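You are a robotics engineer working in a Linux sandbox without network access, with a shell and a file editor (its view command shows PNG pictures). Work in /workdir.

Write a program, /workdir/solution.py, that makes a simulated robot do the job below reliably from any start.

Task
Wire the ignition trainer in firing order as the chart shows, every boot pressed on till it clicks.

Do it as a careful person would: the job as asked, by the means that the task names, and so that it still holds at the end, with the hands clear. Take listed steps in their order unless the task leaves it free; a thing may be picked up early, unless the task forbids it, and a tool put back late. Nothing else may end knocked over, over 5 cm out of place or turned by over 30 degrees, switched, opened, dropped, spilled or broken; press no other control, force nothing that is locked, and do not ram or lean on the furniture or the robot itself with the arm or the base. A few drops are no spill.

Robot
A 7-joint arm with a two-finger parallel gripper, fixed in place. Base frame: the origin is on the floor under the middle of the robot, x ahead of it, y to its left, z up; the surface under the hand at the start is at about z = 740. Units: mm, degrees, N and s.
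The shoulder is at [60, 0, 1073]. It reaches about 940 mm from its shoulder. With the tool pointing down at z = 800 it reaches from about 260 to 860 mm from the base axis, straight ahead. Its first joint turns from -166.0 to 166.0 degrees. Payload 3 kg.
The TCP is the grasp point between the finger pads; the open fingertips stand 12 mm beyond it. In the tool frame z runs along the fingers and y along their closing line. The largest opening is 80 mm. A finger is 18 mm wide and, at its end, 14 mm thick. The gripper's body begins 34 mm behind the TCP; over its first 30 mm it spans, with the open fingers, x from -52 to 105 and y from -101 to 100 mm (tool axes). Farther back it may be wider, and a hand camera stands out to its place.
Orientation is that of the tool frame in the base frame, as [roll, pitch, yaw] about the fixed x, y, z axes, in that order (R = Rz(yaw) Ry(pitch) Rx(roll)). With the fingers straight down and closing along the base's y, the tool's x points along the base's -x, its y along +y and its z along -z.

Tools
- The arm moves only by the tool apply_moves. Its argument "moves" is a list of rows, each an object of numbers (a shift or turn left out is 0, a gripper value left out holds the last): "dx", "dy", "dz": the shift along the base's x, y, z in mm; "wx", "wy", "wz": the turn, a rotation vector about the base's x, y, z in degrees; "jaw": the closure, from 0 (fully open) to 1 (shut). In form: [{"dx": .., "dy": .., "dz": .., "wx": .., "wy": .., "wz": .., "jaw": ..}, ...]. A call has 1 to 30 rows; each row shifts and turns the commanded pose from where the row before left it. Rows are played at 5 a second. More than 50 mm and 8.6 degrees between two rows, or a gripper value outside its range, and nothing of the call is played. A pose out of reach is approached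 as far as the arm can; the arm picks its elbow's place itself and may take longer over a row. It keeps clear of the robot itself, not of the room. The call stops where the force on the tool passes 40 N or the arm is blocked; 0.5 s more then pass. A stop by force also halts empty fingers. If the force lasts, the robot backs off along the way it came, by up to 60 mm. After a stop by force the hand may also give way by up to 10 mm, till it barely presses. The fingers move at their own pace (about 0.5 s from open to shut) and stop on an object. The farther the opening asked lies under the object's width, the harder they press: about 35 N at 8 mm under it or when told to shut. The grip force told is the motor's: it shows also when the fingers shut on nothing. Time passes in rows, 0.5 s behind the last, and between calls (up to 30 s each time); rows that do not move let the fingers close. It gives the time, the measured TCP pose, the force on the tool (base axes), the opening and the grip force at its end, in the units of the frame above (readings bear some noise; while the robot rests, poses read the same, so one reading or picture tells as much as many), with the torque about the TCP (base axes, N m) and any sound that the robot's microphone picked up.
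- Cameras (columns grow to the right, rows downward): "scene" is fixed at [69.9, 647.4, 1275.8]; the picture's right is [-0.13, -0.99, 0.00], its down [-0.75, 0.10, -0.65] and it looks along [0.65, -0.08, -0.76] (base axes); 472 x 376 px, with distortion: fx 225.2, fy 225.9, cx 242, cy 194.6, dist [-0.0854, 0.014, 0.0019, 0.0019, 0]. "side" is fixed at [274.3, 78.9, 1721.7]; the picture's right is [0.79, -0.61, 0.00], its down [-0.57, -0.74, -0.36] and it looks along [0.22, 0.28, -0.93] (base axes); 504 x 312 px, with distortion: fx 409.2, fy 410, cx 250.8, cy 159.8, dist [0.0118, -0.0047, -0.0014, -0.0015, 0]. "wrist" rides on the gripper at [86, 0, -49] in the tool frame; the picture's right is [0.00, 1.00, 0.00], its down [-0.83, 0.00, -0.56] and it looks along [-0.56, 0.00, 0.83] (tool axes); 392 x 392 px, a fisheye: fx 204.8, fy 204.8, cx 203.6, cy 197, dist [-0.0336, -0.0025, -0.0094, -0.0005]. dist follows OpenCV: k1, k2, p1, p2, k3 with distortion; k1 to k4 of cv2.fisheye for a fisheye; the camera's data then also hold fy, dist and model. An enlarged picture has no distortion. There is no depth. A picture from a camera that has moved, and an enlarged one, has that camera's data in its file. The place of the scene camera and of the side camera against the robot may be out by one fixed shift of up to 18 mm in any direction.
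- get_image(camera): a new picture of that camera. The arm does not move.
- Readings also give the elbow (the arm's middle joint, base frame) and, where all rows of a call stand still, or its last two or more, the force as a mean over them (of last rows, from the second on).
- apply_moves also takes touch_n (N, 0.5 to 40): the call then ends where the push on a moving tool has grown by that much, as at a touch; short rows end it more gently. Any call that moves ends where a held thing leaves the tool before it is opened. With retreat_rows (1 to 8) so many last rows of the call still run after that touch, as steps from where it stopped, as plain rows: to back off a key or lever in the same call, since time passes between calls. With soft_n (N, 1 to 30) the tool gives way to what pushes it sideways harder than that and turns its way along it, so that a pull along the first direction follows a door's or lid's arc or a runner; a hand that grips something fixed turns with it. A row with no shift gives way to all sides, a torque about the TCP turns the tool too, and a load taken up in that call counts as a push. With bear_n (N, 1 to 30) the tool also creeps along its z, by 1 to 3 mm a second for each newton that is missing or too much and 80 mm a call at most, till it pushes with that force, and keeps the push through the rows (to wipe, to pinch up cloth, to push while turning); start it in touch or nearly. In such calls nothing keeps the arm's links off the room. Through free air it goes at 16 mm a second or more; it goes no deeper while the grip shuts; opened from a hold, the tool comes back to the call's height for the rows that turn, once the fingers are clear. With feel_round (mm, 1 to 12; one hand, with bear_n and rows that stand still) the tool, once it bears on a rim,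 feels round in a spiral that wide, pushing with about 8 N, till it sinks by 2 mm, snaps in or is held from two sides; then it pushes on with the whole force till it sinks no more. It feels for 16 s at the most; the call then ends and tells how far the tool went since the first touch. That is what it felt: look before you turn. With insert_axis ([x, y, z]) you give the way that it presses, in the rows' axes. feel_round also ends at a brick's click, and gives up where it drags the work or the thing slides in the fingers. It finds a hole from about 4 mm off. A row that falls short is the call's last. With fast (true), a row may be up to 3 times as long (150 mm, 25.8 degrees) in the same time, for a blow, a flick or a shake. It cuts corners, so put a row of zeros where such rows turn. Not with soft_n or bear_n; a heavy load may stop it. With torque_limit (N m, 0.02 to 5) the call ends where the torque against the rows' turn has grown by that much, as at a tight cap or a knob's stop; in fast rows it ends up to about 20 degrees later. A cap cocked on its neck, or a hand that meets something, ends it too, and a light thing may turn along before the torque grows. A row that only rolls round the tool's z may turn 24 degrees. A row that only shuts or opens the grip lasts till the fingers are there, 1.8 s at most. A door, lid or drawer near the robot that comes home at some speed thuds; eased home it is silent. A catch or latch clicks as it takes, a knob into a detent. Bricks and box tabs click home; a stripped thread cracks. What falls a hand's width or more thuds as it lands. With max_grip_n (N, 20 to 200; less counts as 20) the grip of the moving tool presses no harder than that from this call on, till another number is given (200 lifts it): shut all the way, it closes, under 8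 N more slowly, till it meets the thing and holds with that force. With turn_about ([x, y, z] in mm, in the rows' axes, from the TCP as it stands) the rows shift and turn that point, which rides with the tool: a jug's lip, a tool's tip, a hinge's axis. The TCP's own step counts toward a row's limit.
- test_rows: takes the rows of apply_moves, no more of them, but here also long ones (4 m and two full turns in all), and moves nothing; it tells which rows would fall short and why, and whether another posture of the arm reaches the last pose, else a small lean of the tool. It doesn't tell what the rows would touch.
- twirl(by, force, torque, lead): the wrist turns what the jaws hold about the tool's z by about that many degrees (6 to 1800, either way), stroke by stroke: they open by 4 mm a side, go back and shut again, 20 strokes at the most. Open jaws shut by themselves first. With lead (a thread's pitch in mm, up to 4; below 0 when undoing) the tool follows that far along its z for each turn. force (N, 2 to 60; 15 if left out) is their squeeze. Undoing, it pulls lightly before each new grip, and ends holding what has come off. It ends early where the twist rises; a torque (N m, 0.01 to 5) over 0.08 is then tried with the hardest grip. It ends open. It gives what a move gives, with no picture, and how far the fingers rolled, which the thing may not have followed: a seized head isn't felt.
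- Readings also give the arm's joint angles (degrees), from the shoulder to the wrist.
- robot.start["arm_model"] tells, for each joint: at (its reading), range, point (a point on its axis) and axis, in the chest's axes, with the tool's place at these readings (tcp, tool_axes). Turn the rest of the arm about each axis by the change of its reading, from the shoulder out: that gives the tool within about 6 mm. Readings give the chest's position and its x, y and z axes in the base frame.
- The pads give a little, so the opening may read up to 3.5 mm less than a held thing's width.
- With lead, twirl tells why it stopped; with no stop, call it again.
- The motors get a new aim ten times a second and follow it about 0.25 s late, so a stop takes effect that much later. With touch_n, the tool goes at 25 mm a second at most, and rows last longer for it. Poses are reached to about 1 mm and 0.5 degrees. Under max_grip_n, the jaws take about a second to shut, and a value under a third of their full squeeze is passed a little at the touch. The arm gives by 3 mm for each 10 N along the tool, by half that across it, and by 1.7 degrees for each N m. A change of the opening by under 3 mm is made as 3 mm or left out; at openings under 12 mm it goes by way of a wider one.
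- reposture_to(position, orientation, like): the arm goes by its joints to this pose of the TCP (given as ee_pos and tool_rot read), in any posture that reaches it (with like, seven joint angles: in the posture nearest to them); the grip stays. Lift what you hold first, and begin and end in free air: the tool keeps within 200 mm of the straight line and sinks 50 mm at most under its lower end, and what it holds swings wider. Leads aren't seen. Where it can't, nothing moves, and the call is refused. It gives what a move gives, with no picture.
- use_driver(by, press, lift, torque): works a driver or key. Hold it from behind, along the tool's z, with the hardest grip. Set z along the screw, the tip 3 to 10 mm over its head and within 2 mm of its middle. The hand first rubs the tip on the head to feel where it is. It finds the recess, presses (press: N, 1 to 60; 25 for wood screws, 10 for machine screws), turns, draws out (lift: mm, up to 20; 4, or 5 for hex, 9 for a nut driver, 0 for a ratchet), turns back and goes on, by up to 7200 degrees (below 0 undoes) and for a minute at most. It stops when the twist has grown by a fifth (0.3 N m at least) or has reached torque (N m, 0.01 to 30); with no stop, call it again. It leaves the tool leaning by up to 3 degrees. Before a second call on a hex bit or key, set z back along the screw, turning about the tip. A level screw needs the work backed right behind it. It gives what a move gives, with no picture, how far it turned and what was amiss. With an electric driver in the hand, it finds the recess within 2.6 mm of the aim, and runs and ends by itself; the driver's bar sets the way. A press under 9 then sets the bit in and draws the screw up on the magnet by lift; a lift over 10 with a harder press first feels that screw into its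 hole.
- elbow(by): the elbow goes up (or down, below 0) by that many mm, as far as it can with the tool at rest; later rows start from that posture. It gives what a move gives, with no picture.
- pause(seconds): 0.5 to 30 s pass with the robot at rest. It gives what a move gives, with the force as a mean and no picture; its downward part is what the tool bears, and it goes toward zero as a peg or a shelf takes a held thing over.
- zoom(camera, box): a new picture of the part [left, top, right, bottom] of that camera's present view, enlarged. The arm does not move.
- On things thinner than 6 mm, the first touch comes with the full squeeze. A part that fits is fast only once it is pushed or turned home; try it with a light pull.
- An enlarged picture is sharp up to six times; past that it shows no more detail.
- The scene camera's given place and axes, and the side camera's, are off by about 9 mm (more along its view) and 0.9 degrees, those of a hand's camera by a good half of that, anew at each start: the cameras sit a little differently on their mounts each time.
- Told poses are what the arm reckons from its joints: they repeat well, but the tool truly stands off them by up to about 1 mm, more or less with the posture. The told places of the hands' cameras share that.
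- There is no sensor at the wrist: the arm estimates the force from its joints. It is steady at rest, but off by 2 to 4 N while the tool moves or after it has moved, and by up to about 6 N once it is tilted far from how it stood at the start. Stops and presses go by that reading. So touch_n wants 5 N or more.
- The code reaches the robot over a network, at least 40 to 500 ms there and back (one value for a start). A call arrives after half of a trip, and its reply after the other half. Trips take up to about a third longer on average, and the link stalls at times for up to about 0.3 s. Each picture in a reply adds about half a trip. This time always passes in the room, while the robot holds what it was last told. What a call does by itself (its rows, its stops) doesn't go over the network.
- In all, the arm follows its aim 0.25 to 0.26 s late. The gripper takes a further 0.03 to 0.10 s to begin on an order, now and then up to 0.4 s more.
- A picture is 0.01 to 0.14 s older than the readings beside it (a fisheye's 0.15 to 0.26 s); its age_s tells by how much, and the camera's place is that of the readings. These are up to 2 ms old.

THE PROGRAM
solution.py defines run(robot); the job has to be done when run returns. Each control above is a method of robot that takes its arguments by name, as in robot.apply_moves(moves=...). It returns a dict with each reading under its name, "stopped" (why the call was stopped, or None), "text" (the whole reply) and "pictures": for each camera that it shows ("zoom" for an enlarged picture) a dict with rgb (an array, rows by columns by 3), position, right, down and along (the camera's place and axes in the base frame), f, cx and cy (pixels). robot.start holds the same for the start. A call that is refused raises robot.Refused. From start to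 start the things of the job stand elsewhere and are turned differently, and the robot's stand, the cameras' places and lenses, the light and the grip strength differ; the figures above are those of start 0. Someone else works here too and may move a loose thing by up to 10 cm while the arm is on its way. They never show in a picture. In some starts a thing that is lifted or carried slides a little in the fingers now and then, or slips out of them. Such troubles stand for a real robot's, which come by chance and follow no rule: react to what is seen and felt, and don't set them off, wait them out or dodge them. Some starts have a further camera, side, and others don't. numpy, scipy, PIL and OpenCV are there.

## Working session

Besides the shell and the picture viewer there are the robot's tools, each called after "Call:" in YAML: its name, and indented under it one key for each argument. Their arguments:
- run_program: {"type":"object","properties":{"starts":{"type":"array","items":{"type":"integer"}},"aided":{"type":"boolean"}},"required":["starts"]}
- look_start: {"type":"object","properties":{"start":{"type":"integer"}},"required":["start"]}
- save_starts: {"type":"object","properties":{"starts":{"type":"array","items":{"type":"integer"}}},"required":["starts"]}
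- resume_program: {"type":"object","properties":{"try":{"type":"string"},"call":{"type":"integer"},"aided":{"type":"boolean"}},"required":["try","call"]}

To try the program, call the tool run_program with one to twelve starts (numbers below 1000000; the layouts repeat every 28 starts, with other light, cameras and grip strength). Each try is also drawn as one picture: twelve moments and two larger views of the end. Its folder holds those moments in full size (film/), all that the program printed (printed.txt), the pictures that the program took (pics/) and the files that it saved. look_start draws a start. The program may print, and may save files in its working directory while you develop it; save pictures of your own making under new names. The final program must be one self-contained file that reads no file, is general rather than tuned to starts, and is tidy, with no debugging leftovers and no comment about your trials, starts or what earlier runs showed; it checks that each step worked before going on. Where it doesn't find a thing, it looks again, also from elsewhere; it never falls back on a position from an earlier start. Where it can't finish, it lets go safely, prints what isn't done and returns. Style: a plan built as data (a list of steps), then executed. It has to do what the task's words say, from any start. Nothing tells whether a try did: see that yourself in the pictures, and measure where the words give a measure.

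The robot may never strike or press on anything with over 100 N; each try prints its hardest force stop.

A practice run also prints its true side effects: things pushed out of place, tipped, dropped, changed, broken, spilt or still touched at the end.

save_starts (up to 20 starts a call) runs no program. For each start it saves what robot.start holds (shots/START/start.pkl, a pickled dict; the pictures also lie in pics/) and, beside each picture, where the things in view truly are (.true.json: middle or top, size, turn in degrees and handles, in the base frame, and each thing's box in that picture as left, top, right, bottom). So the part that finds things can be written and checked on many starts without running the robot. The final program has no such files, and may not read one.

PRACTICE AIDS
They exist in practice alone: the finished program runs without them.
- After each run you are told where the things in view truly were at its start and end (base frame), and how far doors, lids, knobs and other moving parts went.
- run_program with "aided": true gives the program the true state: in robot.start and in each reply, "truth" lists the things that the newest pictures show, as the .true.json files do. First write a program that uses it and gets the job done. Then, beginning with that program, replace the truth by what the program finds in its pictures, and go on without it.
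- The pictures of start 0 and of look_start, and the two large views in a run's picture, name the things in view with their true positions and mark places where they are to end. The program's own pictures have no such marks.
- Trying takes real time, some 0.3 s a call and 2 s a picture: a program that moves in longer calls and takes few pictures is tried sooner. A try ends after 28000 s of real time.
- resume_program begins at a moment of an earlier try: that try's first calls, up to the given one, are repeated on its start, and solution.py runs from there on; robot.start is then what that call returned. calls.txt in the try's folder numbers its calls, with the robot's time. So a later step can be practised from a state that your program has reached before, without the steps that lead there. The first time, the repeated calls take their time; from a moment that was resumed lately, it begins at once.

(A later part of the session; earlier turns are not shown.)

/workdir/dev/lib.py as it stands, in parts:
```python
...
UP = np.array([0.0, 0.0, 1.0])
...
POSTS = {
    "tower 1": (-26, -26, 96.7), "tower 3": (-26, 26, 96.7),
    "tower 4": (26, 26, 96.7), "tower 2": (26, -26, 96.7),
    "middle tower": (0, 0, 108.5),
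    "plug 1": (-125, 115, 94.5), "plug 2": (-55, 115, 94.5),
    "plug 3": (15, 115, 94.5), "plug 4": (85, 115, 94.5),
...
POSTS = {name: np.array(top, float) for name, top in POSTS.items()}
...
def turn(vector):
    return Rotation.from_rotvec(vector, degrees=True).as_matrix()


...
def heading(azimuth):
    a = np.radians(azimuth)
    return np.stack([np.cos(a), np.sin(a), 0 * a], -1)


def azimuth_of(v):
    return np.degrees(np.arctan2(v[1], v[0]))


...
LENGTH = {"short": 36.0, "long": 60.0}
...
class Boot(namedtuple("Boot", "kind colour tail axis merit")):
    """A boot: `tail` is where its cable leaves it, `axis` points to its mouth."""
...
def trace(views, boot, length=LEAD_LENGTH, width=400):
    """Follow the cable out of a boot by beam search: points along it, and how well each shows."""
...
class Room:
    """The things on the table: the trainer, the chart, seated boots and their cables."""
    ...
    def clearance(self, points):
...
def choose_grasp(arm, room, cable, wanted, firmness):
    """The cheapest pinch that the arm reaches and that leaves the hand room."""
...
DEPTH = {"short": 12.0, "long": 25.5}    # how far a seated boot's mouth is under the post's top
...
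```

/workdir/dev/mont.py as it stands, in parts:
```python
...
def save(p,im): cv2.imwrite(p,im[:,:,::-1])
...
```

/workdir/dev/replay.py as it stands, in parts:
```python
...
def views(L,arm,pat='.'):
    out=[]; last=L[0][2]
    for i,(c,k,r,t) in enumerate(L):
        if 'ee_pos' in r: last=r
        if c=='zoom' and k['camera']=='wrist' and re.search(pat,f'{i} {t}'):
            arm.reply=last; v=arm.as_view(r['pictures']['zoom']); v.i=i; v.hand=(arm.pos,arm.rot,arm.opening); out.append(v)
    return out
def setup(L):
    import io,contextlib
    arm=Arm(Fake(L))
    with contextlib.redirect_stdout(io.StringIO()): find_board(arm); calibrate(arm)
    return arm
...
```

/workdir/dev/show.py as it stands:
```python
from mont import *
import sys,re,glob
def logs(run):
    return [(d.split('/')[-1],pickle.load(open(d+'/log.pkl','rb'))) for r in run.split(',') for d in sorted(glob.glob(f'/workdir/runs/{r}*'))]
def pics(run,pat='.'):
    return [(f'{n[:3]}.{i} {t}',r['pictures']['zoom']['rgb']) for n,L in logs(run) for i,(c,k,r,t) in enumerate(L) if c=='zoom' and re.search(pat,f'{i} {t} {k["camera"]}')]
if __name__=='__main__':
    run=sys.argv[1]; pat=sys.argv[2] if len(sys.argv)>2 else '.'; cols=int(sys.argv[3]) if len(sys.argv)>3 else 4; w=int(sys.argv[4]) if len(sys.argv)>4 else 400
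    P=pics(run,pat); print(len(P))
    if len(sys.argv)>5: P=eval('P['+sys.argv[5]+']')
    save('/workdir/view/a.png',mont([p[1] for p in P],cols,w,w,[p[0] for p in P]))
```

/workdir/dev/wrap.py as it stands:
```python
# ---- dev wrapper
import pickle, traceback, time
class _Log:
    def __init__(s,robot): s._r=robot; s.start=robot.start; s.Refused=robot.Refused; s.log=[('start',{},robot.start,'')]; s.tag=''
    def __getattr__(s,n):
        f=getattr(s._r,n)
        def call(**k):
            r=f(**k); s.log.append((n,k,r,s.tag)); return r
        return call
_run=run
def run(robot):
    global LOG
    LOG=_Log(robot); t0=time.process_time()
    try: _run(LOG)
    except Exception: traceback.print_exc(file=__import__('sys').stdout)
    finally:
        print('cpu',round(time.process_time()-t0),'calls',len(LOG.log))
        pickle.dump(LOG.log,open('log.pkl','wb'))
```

View /workdir/view/a.png

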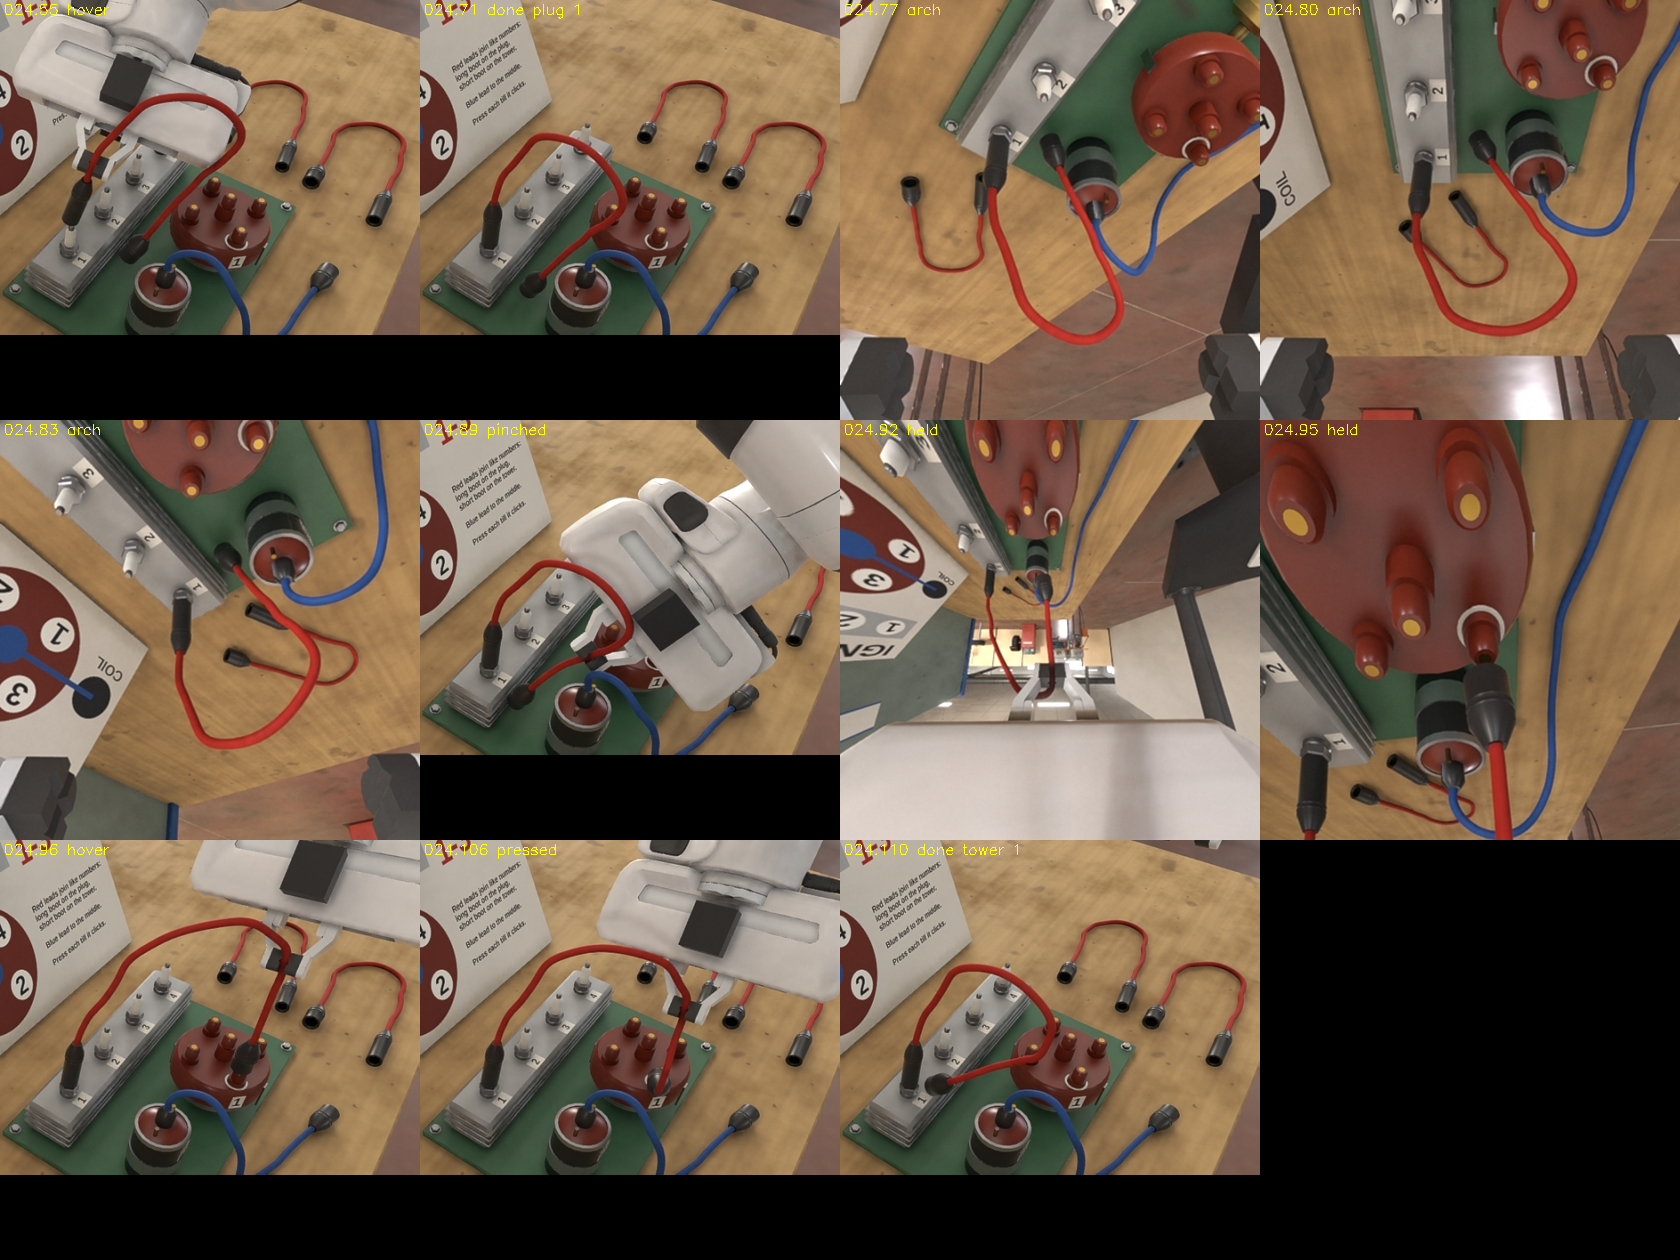

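```bash
cd /workdir/dev; cat > t9.py <<'E'
from replay import *
import io,contextlib,time
n,L=logs('022')[0]; arm=setup(L); V=views(L,arm,'arch')
def seated(post):
    k='long' if 'plug' in post else 'short'
    return Boot(k,'red',POSTS[post]+(LENGTH[k]-DEPTH[k])*UP,-UP,1)
P,s=trace(V,seated('plug 1')); U=(P-P[0])@turn(UP*azimuth_of(P[50]-P[0])); np.save('U.npy',U)
for plug,done in (('plug 1',[]),('plug 2',['plug 1','tower 1']),('plug 3',['plug 1','tower 1','plug 2','tower 2']),('plug 4',['plug 1','tower 1','plug 2','tower 2','plug 3','tower 3','middle tower'])):
    room=Room(np.array([8,228,-2.])); room.seated={p:seated(p) for p in done+[plug]}; print(plug)
    for d in (240,270,285,300,315,330,345,20):
        c=(seated(plug).tail+U@turn(-UP*d))[::-1]; print(d,round(room.clearance(c[:40]).min()),end=''); t0=time.time()
        try: choose_grasp(arm,room,c,heading(0),0.25)
        except Trouble as e: print(e)
E
python t9.py
```

```text
plug 1
240 21  grasp [-173.   26.  152.] side [ 0.84 -0.54  0.02] y [-0.48 -0.76 -0.43] 96.0 45 (12, 7) 84
270 1  grasp [-122.   14.  152.] side [ 1.   -0.02  0.03] y [ 0.01 -0.79 -0.61] 96.0 45 (12, 5) 83
285 8  grasp [-96.  21. 145.] side [ 0.98  0.19 -0.01] y [ 0.17 -0.9  -0.4 ] 88.0 45 (11, 7) 73
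300 26  grasp [-73.  31. 144.] side [ 0.97  0.23 -0.1 ] y [ 0.17 -0.91 -0.38] 88.0 45 (12, 6) 74
315 21  grasp [-53.  47. 144.] side [ 0.96  0.08 -0.25] y [ 0.   -0.95 -0.31] 88.0 45 (10, 6) 74
330 15  grasp [-49.  76. 115.] side [ 0.6   0.79 -0.07] y [ 0.72 -0.58 -0.39] 56.0 45 (8, 5) 74
345 7  grasp [-32.  93. 137.] side [ 0.8   0.54 -0.26] y [ 0.46 -0.83 -0.3 ] 80.0 45 (11, 5) 74
20 10  grasp [-36. 150. 137.] side [ 0.87  0.3  -0.4 ] y [ 0.23 -0.95 -0.2 ] 80.0 45 (12, 7) 73
plug 2
240 18  grasp [-103.   25.  152.] side [ 0.48 -0.85 -0.2 ] y [-0.87 -0.5   0.02] 96.0 45 (13, 7) 106
270 15  grasp [-52.  17. 145.] side [ 1.   -0.01  0.02] y [ 0.   -0.92 -0.4 ] 88.0 45 (9, 4) 84
285 5  grasp [-26.  21. 145.] side [ 0.98  0.19 -0.01] y [ 0.17 -0.9  -0.4 ] 88.0 45 (12, 7) 73
300 4  grasp [ -3.  31. 144.] side [ 0.97  0.23 -0.1 ] y [ 0.17 -0.91 -0.38] 88.0 45 (15, 6) 74
315 11  grasp [ 15.  49. 137.] side [ 0.95 -0.09 -0.3 ] y [-0.17 -0.95 -0.26] 80.0 45 (12, 6) 66
330 15  grasp [ 27.  71. 130.] side [ 0.89 -0.26 -0.38] y [-0.32 -0.94 -0.11] 72.0 45 (10, 6) 65
345 7  grasp [ 35.  93. 130.] side [ 0.8  -0.45 -0.39] y [-0.46 -0.88  0.07] 72.0 45 (12, 6) 65
20 10  grasp [ 37. 151. 144.] side [ 0.93 -0.05 -0.38] y [-0.   -0.99  0.12] 88.0 45 (14, 10) 70
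plug 3
240 5  grasp [-31.  28. 145.] side [ 0.85 -0.53  0.01] y [-0.49 -0.78 -0.4 ] 88.0 45 (3, 6) 109
270 -4  grasp [ 19.  26. 123.] side [ 1.   -0.01  0.02] y [-0.01 -1.    0.01] 64.0 45 (11, 7) 66
285 4  grasp [ 43.  40. 100.] side [ 0.97  0.22 -0.09] y [ 0.17 -0.92 -0.35] 40.0 45 (10, 9) 38
300 20  grasp [56. 49. 93.] side [ 0.97  0.06 -0.23] y [-0.   -0.97 -0.24] 32.0 45 (13, 3) 34
315 21  grasp [ 73.  61. 100.] side [ 0.9   0.39 -0.21] y [ 0.38 -0.92 -0.1 ] 40.0 45 (11, 7) 41
330 15  grasp [ 92.  75. 115.] side [ 0.92  0.24 -0.3 ] y [ 0.16 -0.95 -0.25] 56.0 45 (12, 3) 57
345 7  grasp [105.  94. 130.] side [ 0.93  0.05 -0.37] y [ 0.   -0.99 -0.13] 72.0 45 (25, 6) 58
20 10  grasp [101. 149. 130.] side [ 0.93 -0.05 -0.38] y [-0.   -0.99  0.12] 72.0 45 (15, 6) 59
plug 4
240 15  grasp [56. 50. 78.] side [ 0.94 -0.35 -0.04] y [-0.34 -0.88 -0.33] 16.0 52 (4, 6) 59
270 23  grasp [87. 41. 85.] side [ 1.    0.03 -0.08] y [ 0.   -0.95 -0.32] 24.0 45 (13, 6) 20
285 26  grasp [104.  46.  78.] side [ 0.97  0.21 -0.11] y [ 0.17 -0.93 -0.31] 16.0 45 (12, 5) 19
300 31  grasp [122.  53.  78.] side [ 0.91  0.39 -0.13] y [ 0.33 -0.89 -0.3 ] 16.0 45 (11, 4) 23
315 21  grasp [136.  65.  78.] side [ 0.73  0.67 -0.11] y [ 0.62 -0.72 -0.31] 16.0 45 (12, 5) 27
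330 22  grasp [150.  79.  85.] side [ 0.73  0.66 -0.19] y [ 0.53 -0.71 -0.46] 24.0 45 (12, 4) 39
345 29  grasp [155.  95.  78.] side [ 0.32 -0.94 -0.11] y [-0.68 -0.31  0.67] 16.0 45 (11, 7) 46
20 28  grasp [153. 139.  78.] side [ 0.74 -0.67 -0.07] y [-0.46 -0.58  0.68] 16.0 45 (13, 11) 37
```

```bash
cd /workdir; ls; ls src dev runs; wc -l src/*.py; cat dev/build.sh; cat src/a_head.py src/b_arm.py
```

```text
dev
pics
runs
shots
solution.py
src
start0
view
dev:
U.npy
ba0.py
ba1.py
ba2.py
base.py
build.sh
exp.py
ik0.py
lib.py
m2.py
mont.py
replay.py
show.py
t0.py
t1.py
t2.py
t3.py
t4.py
t5.py
t6.py
t7.py
t8.py
t9.py
tail.py
wrap.py
x1.py
x2.py
x3.py
x4.py
x5.py
xc.py

runs:
002_start1
004_start0
005_start0
006_start0
007_start0
008_start0
009_start0
010_start0
011_start0
012_start0
012_start12
012_start15
013_start15
014_start12
014_start15
014_start16
014_start20
015_start0
016_start0
017_start0
018_start0
019_start0
020_start0
021_start0
022_start0
023_start0
023_start3
024_start0

src:
a_head.py
b_arm.py
c_view.py
d_trainer.py
e_boots.py
e_cable.py
f_room.py
g_hand.py
h_seat.py
  107 src/a_head.py
  155 src/b_arm.py
   65 src/c_view.py
  131 src/d_trainer.py
  169 src/e_boots.py
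   41 src/e_cable.py
   59 src/f_room.py
  143 src/g_hand.py
   69 src/h_seat.py
  939 total
#!/bin/bash
# build.sh [extra.py] : dev build ; build.sh final : clean build
cd /workdir
cat src/[a-z]_*.py > dev/lib.py
if [ "$1" = final ]; then cp dev/lib.py solution.py; else cat dev/lib.py $@ dev/wrap.py > solution.py; fi
python -c "import ast;ast.parse(open('/workdir/solution.py').read())"
"""Wire the ignition trainer.

All lengths are mm and all angles degrees. Once the trainer is found, everything is in
its frame: origin on the table under the middle of the cap, x along the row of plugs
(1 to 4), y from the cap toward the plugs, z up.
"""
from collections import namedtuple

import cv2
import numpy as np
from scipy.optimize import least_squares
from scipy.spatial.transform import Rotation

UP = np.array([0.0, 0.0, 1.0])
TOOL_DOWN = np.diag([1.0, -1.0, -1.0])
TABLE_HEIGHT = 740.0

# Tops of the posts. Tower 1 has the white ring; 1-3-4-2 runs clockwise from it.
POSTS = {
    "tower 1": (-26, -26, 96.7), "tower 3": (-26, 26, 96.7),
    "tower 4": (26, 26, 96.7), "tower 2": (26, -26, 96.7),
    "middle tower": (0, 0, 108.5),
    "plug 1": (-125, 115, 94.5), "plug 2": (-55, 115, 94.5),
    "plug 3": (15, 115, 94.5), "plug 4": (85, 115, 94.5),
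}
POSTS = {name: np.array(top, float) for name, top in POSTS.items()}
TOWERS = np.array([top for name, top in POSTS.items() if "tower" in name])
CHART_WIDTH, CHART_HEIGHT, CHART_SLOPE = 420.0, 265.0, 2.08
COIL = np.array([-125.0, 10.0, 114.0])


class Trouble(Exception):
    """A step did not work; it may be tried again."""


# ---------------------------------------------------------------- geometry

def norm(v):
    return np.linalg.norm(v, axis=-1)


def unit(v):
    v = np.asarray(v, float)
    return v / (norm(v)[..., None] + 1e-9)


def dot(a, b):
    return np.sum(a * b, axis=-1)


def angle(a, b):
    return np.degrees(np.arccos(np.clip(dot(unit(a), unit(b)), -1, 1)))


def turn(vector):
    return Rotation.from_rotvec(vector, degrees=True).as_matrix()


def turn_vector(matrix):
    return Rotation.from_matrix(matrix).as_rotvec(degrees=True)


def heading(azimuth):
    a = np.radians(azimuth)
    return np.stack([np.cos(a), np.sin(a), 0 * a], -1)


def azimuth_of(v):
    return np.degrees(np.arctan2(v[1], v[0]))


def wrap(degrees):
    return (degrees + 180) % 360 - 180


def swing(a, b):
    """The shortest turn from direction a to direction b, as a rotation vector."""
    return unit(np.cross(a, b)) * angle(a, b)


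def tool_axes(azimuth, lean=0.0):
    """Fingers down, the camera toward `azimuth`, the hand leant that way by `lean`."""
    return turn(UP * azimuth) @ turn([0, lean, 0]) @ TOOL_DOWN


def off_segment(points, a, b):
    """Distances of points from the segment between a and b."""
    part = np.clip(dot(points - a, b - a) / dot(b - a, b - a), 0, 1)
    return norm(points - a - part[..., None] * (b - a))


def grid(*ranges):
    return np.stack(np.meshgrid(*ranges, indexing="ij"), -1).reshape(-1, len(ranges))


def climb(score, start, spread, rounds=12, count=200):
    """Cross-entropy search for the maximum of a vectorised score."""
    rng = np.random.default_rng(0)
    mean, cover = np.array(start, float), np.diag(np.square(spread, dtype=float))
    for _ in range(rounds):
        tries = rng.multivariate_normal(mean, cover, count, method="cholesky")
        best = tries[np.argsort(-score(tries))[:count // 8]]
        cover = 0.2 * cover + 0.8 * (best - mean).T @ (best - mean) / len(best)
        mean = best.mean(0)
    return mean, score(mean[None])[0]


# ---------------------------------------------------------------- the robot

class Kinematics:
    """The arm's joints, in the base frame."""

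    def __init__(self, start):
        model = start["arm_model"]
        self.zero = np.array(model["at"], float)
        self.low, self.high = np.array(model["range"], float).T
        self.points = np.array(model["point"]) + start["chest position"]
        self.axes = unit(model["axis"])
        self.tcp = np.array(model["tcp"]) + start["chest position"]
        self.tool = Rotation.from_euler("xyz", start["tool_rot"], degrees=True).as_matrix()

    def forward(self, joints):
        rot, shift, points, axes = np.eye(3), np.zeros(3), [], []
        turns = turn(self.axes * (joints - self.zero)[:, None])
        for point, axis, step in zip(self.points, self.axes, turns):
            points.append(rot @ point + shift)
            axes.append(rot @ axis)
            shift = shift + rot @ (point - step @ point)
            rot = rot @ step
        return rot @ self.tcp + shift, rot @ self.tool, np.array(points), np.array(axes)

    def solve(self, pos, rot):
        """Joints for a pose with the elbow up, and the margin to their limits (< 0: no reach)."""
        bearing = azimuth_of(pos - self.points[0])
        twist = split_turn(rot)[1]
        joints = np.array([bearing, 20, 0, 110, 0, 50, wrap(bearing - twist - 135) - 45])
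        for _ in range(40):
            here, tool, points, axes = self.forward(joints)
            error = np.r_[pos - here, 5.2 * turn_vector(rot @ tool.T)]
            if norm(error) < 1:
                return joints, min((joints - self.low).min(), (self.high - joints).min())
            jacobian = np.r_[np.cross(axes, here - points).T, 300 * axes.T] * [1, 1, 0.4, 1, 1, 1, 1]
            step = jacobian.T @ np.linalg.solve(jacobian @ jacobian.T + 50 * np.eye(6), error)
            step = np.degrees(step) * [1, 1, 0.4, 1, 1, 1, 1]
            joints = joints + step / max(1, np.abs(step).max() / 15)
        return joints, -90.0


def split_turn(rot):
    """Tool axes as a lean from straight down (a rotation vector) and an azimuth."""
    lean = swing(-UP, rot[:, 2])
    return lean, azimuth_of(turn(-lean) @ rot[:, 0])


class Arm:
    """Moves and readings in the trainer's frame."""

    def __init__(self, robot):
        self.robot = robot
        self.kinematics = Kinematics(robot.start)
        self.origin, self.axes = UP * TABLE_HEIGHT, np.eye(3)
        self.mount, self.gain = np.zeros(6), np.ones(3)
        self.reply = robot.start

    @property
    def base_rot(self):
        return Rotation.from_euler("xyz", self.reply["tool_rot"], degrees=True).as_matrix()

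    @property
    def pos(self):
        return (self.reply["ee_pos"] - self.origin) @ self.axes

    @property
    def rot(self):
        return self.axes.T @ self.base_rot

    @property
    def joints(self):
        return np.array(self.reply["joint angles"], float)

    @property
    def force(self):
        return np.array(self.reply.get("mean force", self.reply["ft_force"])) @ self.axes

    @property
    def opening(self):
        return self.reply["grip_width"]

    def posture(self, pos, rot):
        return self.kinematics.solve(self.origin + self.axes @ pos, self.axes @ rot)

    def row(self, shift, spin=(0, 0, 0)):
        values = np.r_[self.axes @ shift, self.axes @ spin]
        return dict(zip(("dx", "dy", "dz", "wx", "wy", "wz"), map(float, values)))

    def rows(self, path, step):
        """Rows through a list of poses; the wrist turns the way that its last joint allows."""
        rows, pos, rot, joints = [], self.pos, self.rot, self.joints
        for goal, goal_rot in path:
            (lean, twist), (goal_lean, goal_twist) = split_turn(rot), split_turn(goal_rot)
            spin = wrap(goal_twist - twist)
            if abs(spin) > 20:
                goal_joints = self.posture(goal, goal_rot)[0]
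                expected = (goal_joints - joints) @ [1, 0, 1, 0, 0, 0, -1]
                spin, joints = expected + wrap(spin - expected), goal_joints
            count = int(max(norm(goal - pos) / step, (abs(spin) + norm(goal_lean - lean)) / 8)) + 1
            for part in np.arange(1, count + 1) / count:
                ahead = turn(lean + part * (goal_lean - lean)) @ tool_axes(twist + part * spin)
                rows.append(self.row((goal - pos) / count, turn_vector(ahead @ rot.T)))
                rot = ahead
            pos = goal
        return rows

    def play(self, rows, **options):
        """Play rows; False if they were cut short."""
        for first in range(0, len(rows), 30):
            self.reply = self.robot.apply_moves(moves=rows[first:first + 30], **options)
            if self.reply["stopped"]:
                return False
        return True

    def follow(self, path, step=40, **options):
        if not self.play(self.rows(path, step), **options):
            raise Trouble("the arm was stopped: %s" % self.reply["stopped"])
        if norm(self.pos - path[-1][0]) > 12:
            raise Trouble("the arm fell short")

    def go(self, pos, rot=None, step=40, **options):
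        self.follow([(pos, self.rot if rot is None else rot)], step, **options)

    def open_to(self, width):
        self.play([{"jaw": 1 - width / 80}])

    def view(self, target, reach):
        """An enlarged wrist picture of all within `reach` of `target`."""
        self.reply = self.robot.pause(seconds=0.5)
        lens = self.robot.start["pictures"]["wrist"]
        x, y, z = ((target - self.pos) @ self.rot - CAMERA_AT) @ CAMERA_AXES
        middle = [lens["cx"], lens["cy"]] + unit([x, y]) * lens["f"] * np.arctan2(np.hypot(x, y), z)
        half = min(150, lens["f"] * np.arctan(reach / norm([x, y, z])))
        middle = np.clip(middle, half, np.array(lens["rgb"].shape[1::-1]) - half)
        box = [float(edge) for edge in np.r_[middle - half, middle + half]]
        picture = self.robot.zoom(camera="wrist", box=box)["pictures"]["zoom"]
        return self.as_view(picture)

    def as_view(self, picture):
        view = View(picture, self.base_rot, self.gain).place(self.origin, self.axes, self.mount)
        for way in (-1, 1):
            pad = grid([-10, 10], way * (self.opening / 2 + np.array([-1, 15])), [-22, 13])
            hull = cv2.convexHull(view.project(self.pos + pad @ self.rot.T).astype(np.int32))
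            cv2.fillConvexPoly(view.rubber, hull, 0)
        return view

    def aim(self, target, distance, rot):
        """The TCP that puts `target` in the middle of the wrist camera's view."""
        return target - rot @ (CAMERA_AT + distance * CAMERA_AXES[:, 2])


CAMERA_AT = np.array([86.0, 0.0, -49.0])
CAMERA_AXES = np.array([[0, 1, 0], [-0.8278, 0, -0.5611], [-0.5611, 0, 0.8278]]).T
```

```bash
cd /workdir; cat src/c_view.py src/d_trainer.py src/e_boots.py
```

```text
# ---------------------------------------------------------------- pictures

def ramp(value, zero, one):
    return np.clip((value - zero) / (one - zero), 0, 1)


class View:
    """An enlarged (undistorted) picture, with its camera's place."""

    def __init__(self, picture, tool=np.eye(3), gain=1.0):
        self.picture, self.tool = picture, tool
        self.f, self.middle = picture["f"], np.array([picture["cx"], picture["cy"]], float)
        self.rgb = (picture["rgb"] * gain).astype(np.float32)
        self.smooth = cv2.GaussianBlur(self.rgb, (0, 0), 0.7)
        r, g, b = np.moveaxis(self.smooth, 2, 0)
        most, least = np.max([r, g, b], 0), np.min([r, g, b], 0)
        self.rubber = ramp(most, 105, 70) * ramp(most - least - 0.1 * most, 11, 3)
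        self.cable = {"red": ramp(r / (np.maximum(g, b) + 3), 1.5, 2.1),
                      "blue": ramp(b / (np.maximum(r, g) + 3), 1.2, 1.5)}

    def place(self, origin, axes, mount=np.zeros(6)):
        """Put the camera into a frame; `mount` is its error on the hand (shift, turn)."""
        told = np.array([self.picture[key] for key in ("right", "down", "along")], float).T
        self.at = (self.picture["position"] + self.tool @ mount[:3] - origin) @ axes
        self.axes = axes.T @ turn(self.tool @ mount[3:]) @ told
        return self

    def project(self, points):
        local = (points - self.at) @ self.axes
        return self.middle + self.f * local[..., :2] / np.maximum(local[..., 2:], 1)

    def rays(self, pixels):
        flat = (pixels - self.middle) / self.f
        return np.concatenate([flat, np.ones_like(flat[..., :1])], -1) @ self.axes.T

    def on_level(self, pixels, height):
        rays = self.rays(pixels)
        return self.at + rays * ((height - self.at[2]) / np.minimum(rays[..., 2:], -1e-3))

    def sees(self, points):
        pixels = self.project(points)
        inside = np.all((pixels > 0) & (pixels < np.array(self.rubber.shape[::-1]) - 1), -1)
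        return inside & ((points - self.at) @ self.axes[:, 2] > 20)

    def scale(self, points):
        """Pixels to a millimetre at these points."""
        return self.f / np.maximum((points - self.at) @ self.axes[:, 2], 20)

    def sample(self, image, points, outside=0.0):
        pixels = self.project(points).astype(np.float32).reshape(-1, 2)
        padded = np.resize(pixels, (len(pixels) // 256 + 1, 256, 2))
        values = cv2.remap(image, padded, None, cv2.INTER_LINEAR, borderValue=(outside,) * 4)
        return values.reshape(-1, *image.shape[2:])[:len(pixels)].reshape(points.shape[:-1] + image.shape[2:])


def is_green(rgb):
    r, g, b = np.moveaxis(cv2.blur(rgb, (3, 3)), 2, 0)
    return ((g > 1.16 * np.maximum(r, b)) & (g > 30)).astype(np.float32)


def is_reddish(rgb):
    r, g, b = np.moveaxis(cv2.blur(rgb, (3, 3)), 2, 0)
    return ((r > 1.5 * g) & (r > 35)).astype(np.float32)


# ---------------------------------------------------------------- finding the trainer

def spot_green(views):
    """The middle of the largest green patch on the table, in the views' frame."""
    xs, ys = np.arange(-100, 950, 10.0), np.arange(-900, 900, 10.0)
    points = grid(xs, ys, [6.0])
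    green = sum(view.sample(is_green(view.rgb), points) for view in views)
    green = cv2.GaussianBlur((green * (norm(points) < 950)).reshape(len(xs), -1), (0, 0), 8)
    return points[green.argmax()] if green.max() > 0.08 else None


def fit_board(view, near):
    """Match the green board, the red cap and the plug block: (x, y, yaw) and the fit's merit."""
    flat = grid(np.arange(-195, 160, 10.0), np.arange(-70, 165, 10.0), [6.0])
    x, y = flat[:, 0], flat[:, 1]
    on_board = (abs(x + 20) < 160) & (abs(y - 45) < 100)
    on_cap, on_block = np.hypot(x, y) < 45, (abs(x + 20) < 140) & (abs(y - 115) < 27)
    points = flat + np.outer(66 * on_cap + 42 * on_block, UP)
    green_weight = np.where(on_board & ~on_cap & ~on_block, 1, -1)
    green, red = is_green(view.rgb), is_reddish(view.rgb)

    def score(poses):
        placed = points @ turn(np.outer(-poses[:, 2], UP)) + (poses * [1, 1, 0])[:, None]
        total = view.sample(green, placed) @ green_weight + 2 * view.sample(red, placed) @ on_cap
        return total / len(points)

    shifts = np.arange(-100, 101, 20.0)
    poses = grid(near[0] + shifts, near[1] + shifts, np.arange(0, 360, 15.0))
    return climb(score, poses[score(poses).argmax()], [12, 12, 8])


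def find_board(arm):
    """Set the arm's frame roughly on the trainer, and the camera's white on the plug block."""
    scene = arm.robot.start["pictures"]["scene"]["rgb"].shape
    for bearing in (None, 45, 0, 90, -45):
        if bearing is not None:
            arm.go(heading(bearing) * 400 + 330 * UP, tool_axes(bearing + 180))
        picture = arm.robot.zoom(camera="scene", box=[0, 0, scene[1], scene[0]])["pictures"]["zoom"]
        below = arm.view(arm.pos + arm.rot @ (CAMERA_AT + 300 * CAMERA_AXES[:, 2]), 450)
        near = spot_green([View(picture).place(arm.origin, arm.axes), below])
        if near is None:
            continue
        rot = tool_axes(azimuth_of(near) + 180, -15)
        arm.go(arm.aim(near, 380, rot), rot)
        view = arm.view(near, 250)
        (x, y, yaw), merit = fit_board(view, near)
        print("board", near, x, y, yaw, merit)
        if merit > 0.15:
            arm.origin, arm.axes = arm.origin + [x, y, 0], turn(UP * yaw)
            block = grid([-95, -85, -25, -15, 45, 55], [105, 115, 125], [48.0])
            view.place(arm.origin, arm.axes)
            arm.gain = 120 / np.median(view.sample(view.rgb, block, 120), 0)
            return
    raise Trouble("the trainer was not found")


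def brass_tops(view):
    """The towers' brass tops in a picture, as (tower index, pixel) pairs."""
    rgb = cv2.GaussianBlur(view.rgb, (0, 0), 1)
    r, g, b = np.moveaxis(rgb, 2, 0)
    brass = (g > 0.62 * r) & (g < 0.95 * r) & (b < 0.58 * g) & (r > 50)
    count, labels, stats, middles = cv2.connectedComponentsWithStats(brass.astype(np.uint8))
    radius = 3.5 * view.f / norm(view.at - TOWERS[-1])
    spots = []
    for label in range(1, count):
        if 0.8 < stats[label, cv2.CC_STAT_AREA] / radius ** 2 < 5:
            blob = (labels == label).astype(np.uint8)
            rim = cv2.dilate(blob, np.ones((9, 9))) > cv2.dilate(blob, np.ones((5, 5)))
            if np.median(g[rim]) < 0.75 * g[blob > 0].mean():
                spots.append(middles[label])
    if len(spots) < 4:
        return []
    offsets = np.array(spots)[None] - view.project(TOWERS)[:, None]
    misses = norm(offsets[None] - offsets.reshape(-1, 1, 1, 2))
    miss = misses[np.minimum(misses.min(2), 2 * radius).sum(1).argmin()]
    pairs = [(i, spots[row.argmin()]) for i, row in enumerate(miss) if row.min() < 2 * radius]
    return pairs if len(pairs) >= 4 else []


def adjust(arm, sightings):
    """Fit the camera's error on the hand and the trainer's pose to the towers as seen."""
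    origin, axes = arm.origin, arm.axes

    def misses(x):
        frame = origin + x[6:9], axes @ turn(UP * x[9])
        errors = [view.place(*frame, x[:6]).project(TOWERS[i]) - pixel for view, i, pixel in sightings]
        return np.r_[np.ravel(errors), x[:3] / 5, x[3:6] / 0.6, x[8] / 1.5]

    fit = least_squares(misses, np.zeros(10), loss="soft_l1")
    arm.mount, arm.origin, arm.axes = fit.x[:6], origin + fit.x[6:9], axes @ turn(UP * fit.x[9])
    return np.sqrt(np.mean(fit.fun[:-7] ** 2))


def calibrate(arm):
    """Look at the towers from several sides; set the exact frame and the camera's place."""
    sightings, cap = [], 98 * UP
    for azimuth, lean, camera in ((180, 0, (-110, 0, 165)), (270, -34, (-90, 0, 190)),
                                  (270, -34, (90, 0, 190)), (360, 0, (110, 0, 165)),
                                  (325, 40, (85, -60, 140)), (395, 35, (80, 55, 150))):
        rot = tool_axes(azimuth, lean)
        arm.go(cap + camera - rot @ CAMERA_AT, rot)
        view = arm.view(cap, 58)
        sightings += [(view, i, pixel) for i, pixel in brass_tops(view)]
    if len(sightings) < 16:
        raise Trouble("the towers were not found")
    error = adjust(arm, sightings)
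    print("calibrated", len(sightings), error, arm.mount.round(2), arm.origin.round(1), azimuth_of(arm.axes[:, 0]))
    if error > 3:
        raise Trouble("the towers' sightings disagree")


def find_chart(arm):
    """The middle of the chart's front edge and its turn: (x, y, yaw)."""
    arm.go(np.array([0, 20, 330.0]), tool_axes(270))
    view = arm.view(np.array([0, 280, 60.0]), 400)
    least, most = view.rgb.min(2), view.rgb.max(2)
    white = cv2.blur(((least > 85) & (least > 0.83 * most)).astype(np.float32), (3, 3))
    across, back = grid(np.arange(-245, 250, 10.0), np.arange(-35, 40, 10.0)).T
    points = np.c_[across, back, CHART_SLOPE * np.maximum(back, 0)]
    weight = np.where((abs(across) < CHART_WIDTH / 2) & (back > 0), 1, -1)

    def score(poses):
        placed = points @ turn(np.outer(-poses[:, 2], UP)) + (poses * [1, 1, 0])[:, None]
        return view.sample(white, placed) @ weight / np.sum(weight > 0)

    poses = grid(np.arange(-200, 201, 20.0), np.arange(190, 400, 15.0), np.arange(-40, 41, 8.0))
    pose, merit = climb(score, poses[score(poses).argmax()], [15, 10, 6])
    print("chart", pose.round(), merit)
    return pose if merit > 0.3 else None


# ---------------------------------------------------------------- finding boots

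LENGTH = {"short": 36.0, "long": 60.0}
RADIUS = {"short": 10.5, "long": 9.0}
TAPER, TAIL_RADIUS, CABLE_RADIUS = 11.8, 4.9, 3.5


class Boot(namedtuple("Boot", "kind colour tail axis merit")):
    """A boot: `tail` is where its cable leaves it, `axis` points to its mouth."""

    @property
    def mouth(self):
        return self.tail + LENGTH[self.kind] * self.axis

    @property
    def middle(self):
        return (self.tail + self.mouth) / 2

    @property
    def lying(self):
        return abs(self.axis[2]) < 0.25 and self.middle[2] < RADIUS[self.kind] + 4


def outline(kind, tails, axes, eye, sheen=0.1):
    """Points on the outlines of boots as seen from `eye`, and the outward directions there.

    The flanks lie `sheen` inside the true ones, since rubber shines at a grazing angle.
    """
    length, radius = LENGTH[kind], RADIUS[kind]
    tails, axes = tails[:, None], axes[:, None]
    side = unit(np.cross(axes, tails - eye))
    away = np.cross(side, axes)
    gap = np.maximum(dot(tails - eye, away), 2 * radius)[..., None]

    stations = np.tile(np.r_[2, 6, 10, 14, np.linspace(23, length - 2, 5)], 2)[:, None]
    signs = np.repeat([1, -1], 9)[:, None]
    radii = np.interp(stations, [0, TAPER], [TAIL_RADIUS, radius]) - sheen
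    slope = (stations < TAPER) * (radius - TAIL_RADIUS) / TAPER
    centres = tails + stations * axes
    sine = np.clip((slope * dot(centres - eye, axes)[..., None] - radii) / gap, -1, 1)
    radial = signs * np.sqrt(1 - sine ** 2) * side + sine * away
    flanks = centres + radii * radial, unit(radial - slope * axes)

    def rim(centre, out, size, arc, far):
        ray, arc = unit(centre - eye), np.radians(arc)[:, None]
        along = dot(ray, out)[..., None]
        return (centre + size * (np.cos(arc) * side + far * np.sin(arc) * away),
                unit(-far * along * np.cos(arc) * side + np.sin(arc) * unit(out - along * ray)))

    mouths = tails + length * axes
    mouth_shows, tail_shows = dot(eye - mouths, axes)[..., None] > 0, dot(tails - eye, axes)[..., None] > 0
    mouth = rim(mouths, axes, radius, np.linspace(35, 145, 7), np.where(mouth_shows, 1, -1))
    tail = rim(tails, -axes, np.where(tail_shows, CABLE_RADIUS, TAIL_RADIUS), np.linspace(60, 120, 4), -1)
    return [np.concatenate(parts, 1) for parts in zip(flanks, mouth, tail)]


def boot_score(views, boot):
    """A function that rates poses (middles, axes) of a boot by its dark shape and its cable."""
    length, blur = LENGTH[boot.kind], 3.0
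    layers = [cv2.GaussianBlur(view.rubber, (0, 0), 0.6 * blur * view.scale(boot.middle)) for view in views]

    def score(middles, axes):
        tails, total = middles - axes * length / 2, 0
        stub = tails[:, None] - np.array([[3], [7], [11]]) * axes[:, None]
        core = tails[:, None] + np.linspace(8, length - 4, 5)[:, None] * axes[:, None]
        for view, layer in zip(views, layers):
            points, outward = outline(boot.kind, tails, axes, view.at)
            inner, outer = (view.sample(layer, points + way * outward, np.nan) for way in (-blur, blur))
            total = total + (0.6 * np.nan_to_num(inner - outer).mean(1)
                             + 0.2 * view.sample(layer, core).mean(1)
                             + 0.2 * view.sample(view.cable[boot.colour], stub).mean(1))
        rim = RADIUS[boot.kind] * np.sqrt(1 - np.minimum(axes[:, 2] ** 2, 1))
        lowest = tails[:, 2] + np.minimum(TAPER * axes[:, 2], length * axes[:, 2]) - rim
        return total / len(views) + 0.02 * np.minimum(lowest + 2, 0)

    return score


def nudged(boot, changes):
    """Middles and axes of a boot after changes of (shift, two tilts in radians)."""
    across = np.linalg.svd(boot.axis[None])[2][1:]
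    return boot.middle + changes[:, :3], unit(boot.axis + changes[:, 3:] @ across)


def changed(boot, change, merit):
    (middle,), (axis,) = nudged(boot, change[None])
    return boot._replace(tail=middle - axis * LENGTH[boot.kind] / 2, axis=axis, merit=merit)


def match_shape(views, boot):
    """Move a boot onto the dark shape near it."""
    score = boot_score(views, boot)
    return changed(boot, *climb(lambda x: score(*nudged(boot, x)), np.zeros(5), [4, 4, 4, 0.25, 0.25]))


def edges_near(view, boot, reach):
    """For each outline point the best edge within `reach`: its pixel, normal and strength."""
    (points,), (outward,) = outline(boot.kind, boot.tail[None], boot.axis[None], view.at)
    pixel = 1 / view.scale(boot.middle)
    offsets = np.linspace(-1, 1, 41) * max(reach, 1.5 * pixel)

    def along(image, extra):
        return view.sample(image, points[:, None] + (offsets[:, None] + extra) * outward[:, None], np.nan)

    step = norm(along(view.smooth, pixel) - along(view.smooth, -pixel))
    sides = (0.2 + 0.8 * along(view.rubber, -3 * pixel)) * (1 - 0.5 * along(view.rubber, 3 * pixel))
    strength = np.nan_to_num(step / (step + 20) * sides)
    found = points + offsets[strength.argmax(1), None] * outward
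    return view.project(found), unit(view.project(found + outward) - view.project(found)), strength.max(1)


def match_edges(views, boot, leeway=(10, 0.5)):
    """Lay a boot's outline on the edges in the pictures; `leeway` is for its place and tilt."""
    x, length = np.zeros(6), LENGTH[boot.kind]
    for reach in (3.5, 2.5, 1.5, 1.0, 0.6):
        edges = [edges_near(view, changed(boot, x[:5], 0), reach) for view in views]

        def misses(x):
            middles, axes = nudged(boot, x[None, :5])
            errors = [x / np.repeat([*leeway, 0.3], (3, 2, 1))]
            for view, (pixels, normals, strengths) in zip(views, edges):
                points = outline(boot.kind, middles - axes * length / 2, axes, view.at, 0.1 + x[5])[0][0]
                errors.append(1.5 * strengths * dot(view.project(points) - pixels, normals))
            return np.concatenate(errors)

        x = least_squares(misses, x, loss="soft_l1", x_scale=[1, 1, 1, 0.05, 0.05, 0.3], max_nfev=12).x
    return changed(boot, x[:5], np.mean([strengths for _, _, strengths in edges]))


def find_boots(views, room, places, colour):
    """The boots on `colour` cables that the pictures show at any of these places."""
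    depth, seen = np.zeros(len(places)), np.zeros(len(places))
    for view in views:
        inside = cv2.distanceTransform((view.rubber > 0.4).astype(np.uint8), cv2.DIST_L2, 3)
        depth += np.minimum(view.sample(inside, places) / view.scale(places), 6) / 6
        seen += view.sees(places)
    depth = depth / np.maximum(seen, 2)
    places, depth = places[depth > 0.55], depth[depth > 0.55]
    free = room.clearance(places) > 3
    places, depth = places[free], depth[free]

    turns = np.arange(150)
    rise = (2 * turns + 1) / 150 - 1
    sphere = heading(137.5 * turns) * np.sqrt(1 - rise ** 2)[:, None] + np.outer(rise, UP)
    axes = np.tile(sphere, (5, 1))
    offsets = axes * np.repeat([-18, -9, 0, 9, 18], len(sphere))[:, None]
    boots = []
    for _ in range(14):
        if not len(places):
            break
        seed = places[depth.argmax()]
        showing, fits = [view for view in views if view.sees(seed)], []
        for kind in LENGTH:
            best = boot_score(showing, Boot(kind, colour, seed, UP, 0))(seed + offsets, axes).argmax()
            tail = seed + offsets[best] - axes[best] * LENGTH[kind] / 2
            fits.append(match_edges(showing, match_shape(showing, Boot(kind, colour, tail, axes[best], 0))))
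        boot = max(fits, key=lambda fit: fit.merit)
        keep = norm(places - seed) > 16
        cable = np.mean([view.sample(view.cable[colour], boot.tail - np.outer([4, 8], boot.axis))
                         for view in showing])
        if boot.merit > 0.25 and cable > 0.3 and room.clearance(np.array([boot.tail, boot.middle])).min() > 0:
            keep &= off_segment(places, boot.tail, boot.mouth) > 16
            boots.append(boot)
        places, depth = places[keep], depth[keep]
    boots.sort(key=lambda boot: -boot.merit)
    return [boot for i, boot in enumerate(boots)
            if all(off_segment(boot.middle, other.tail, other.mouth) > 12 for other in boots[:i])]
```

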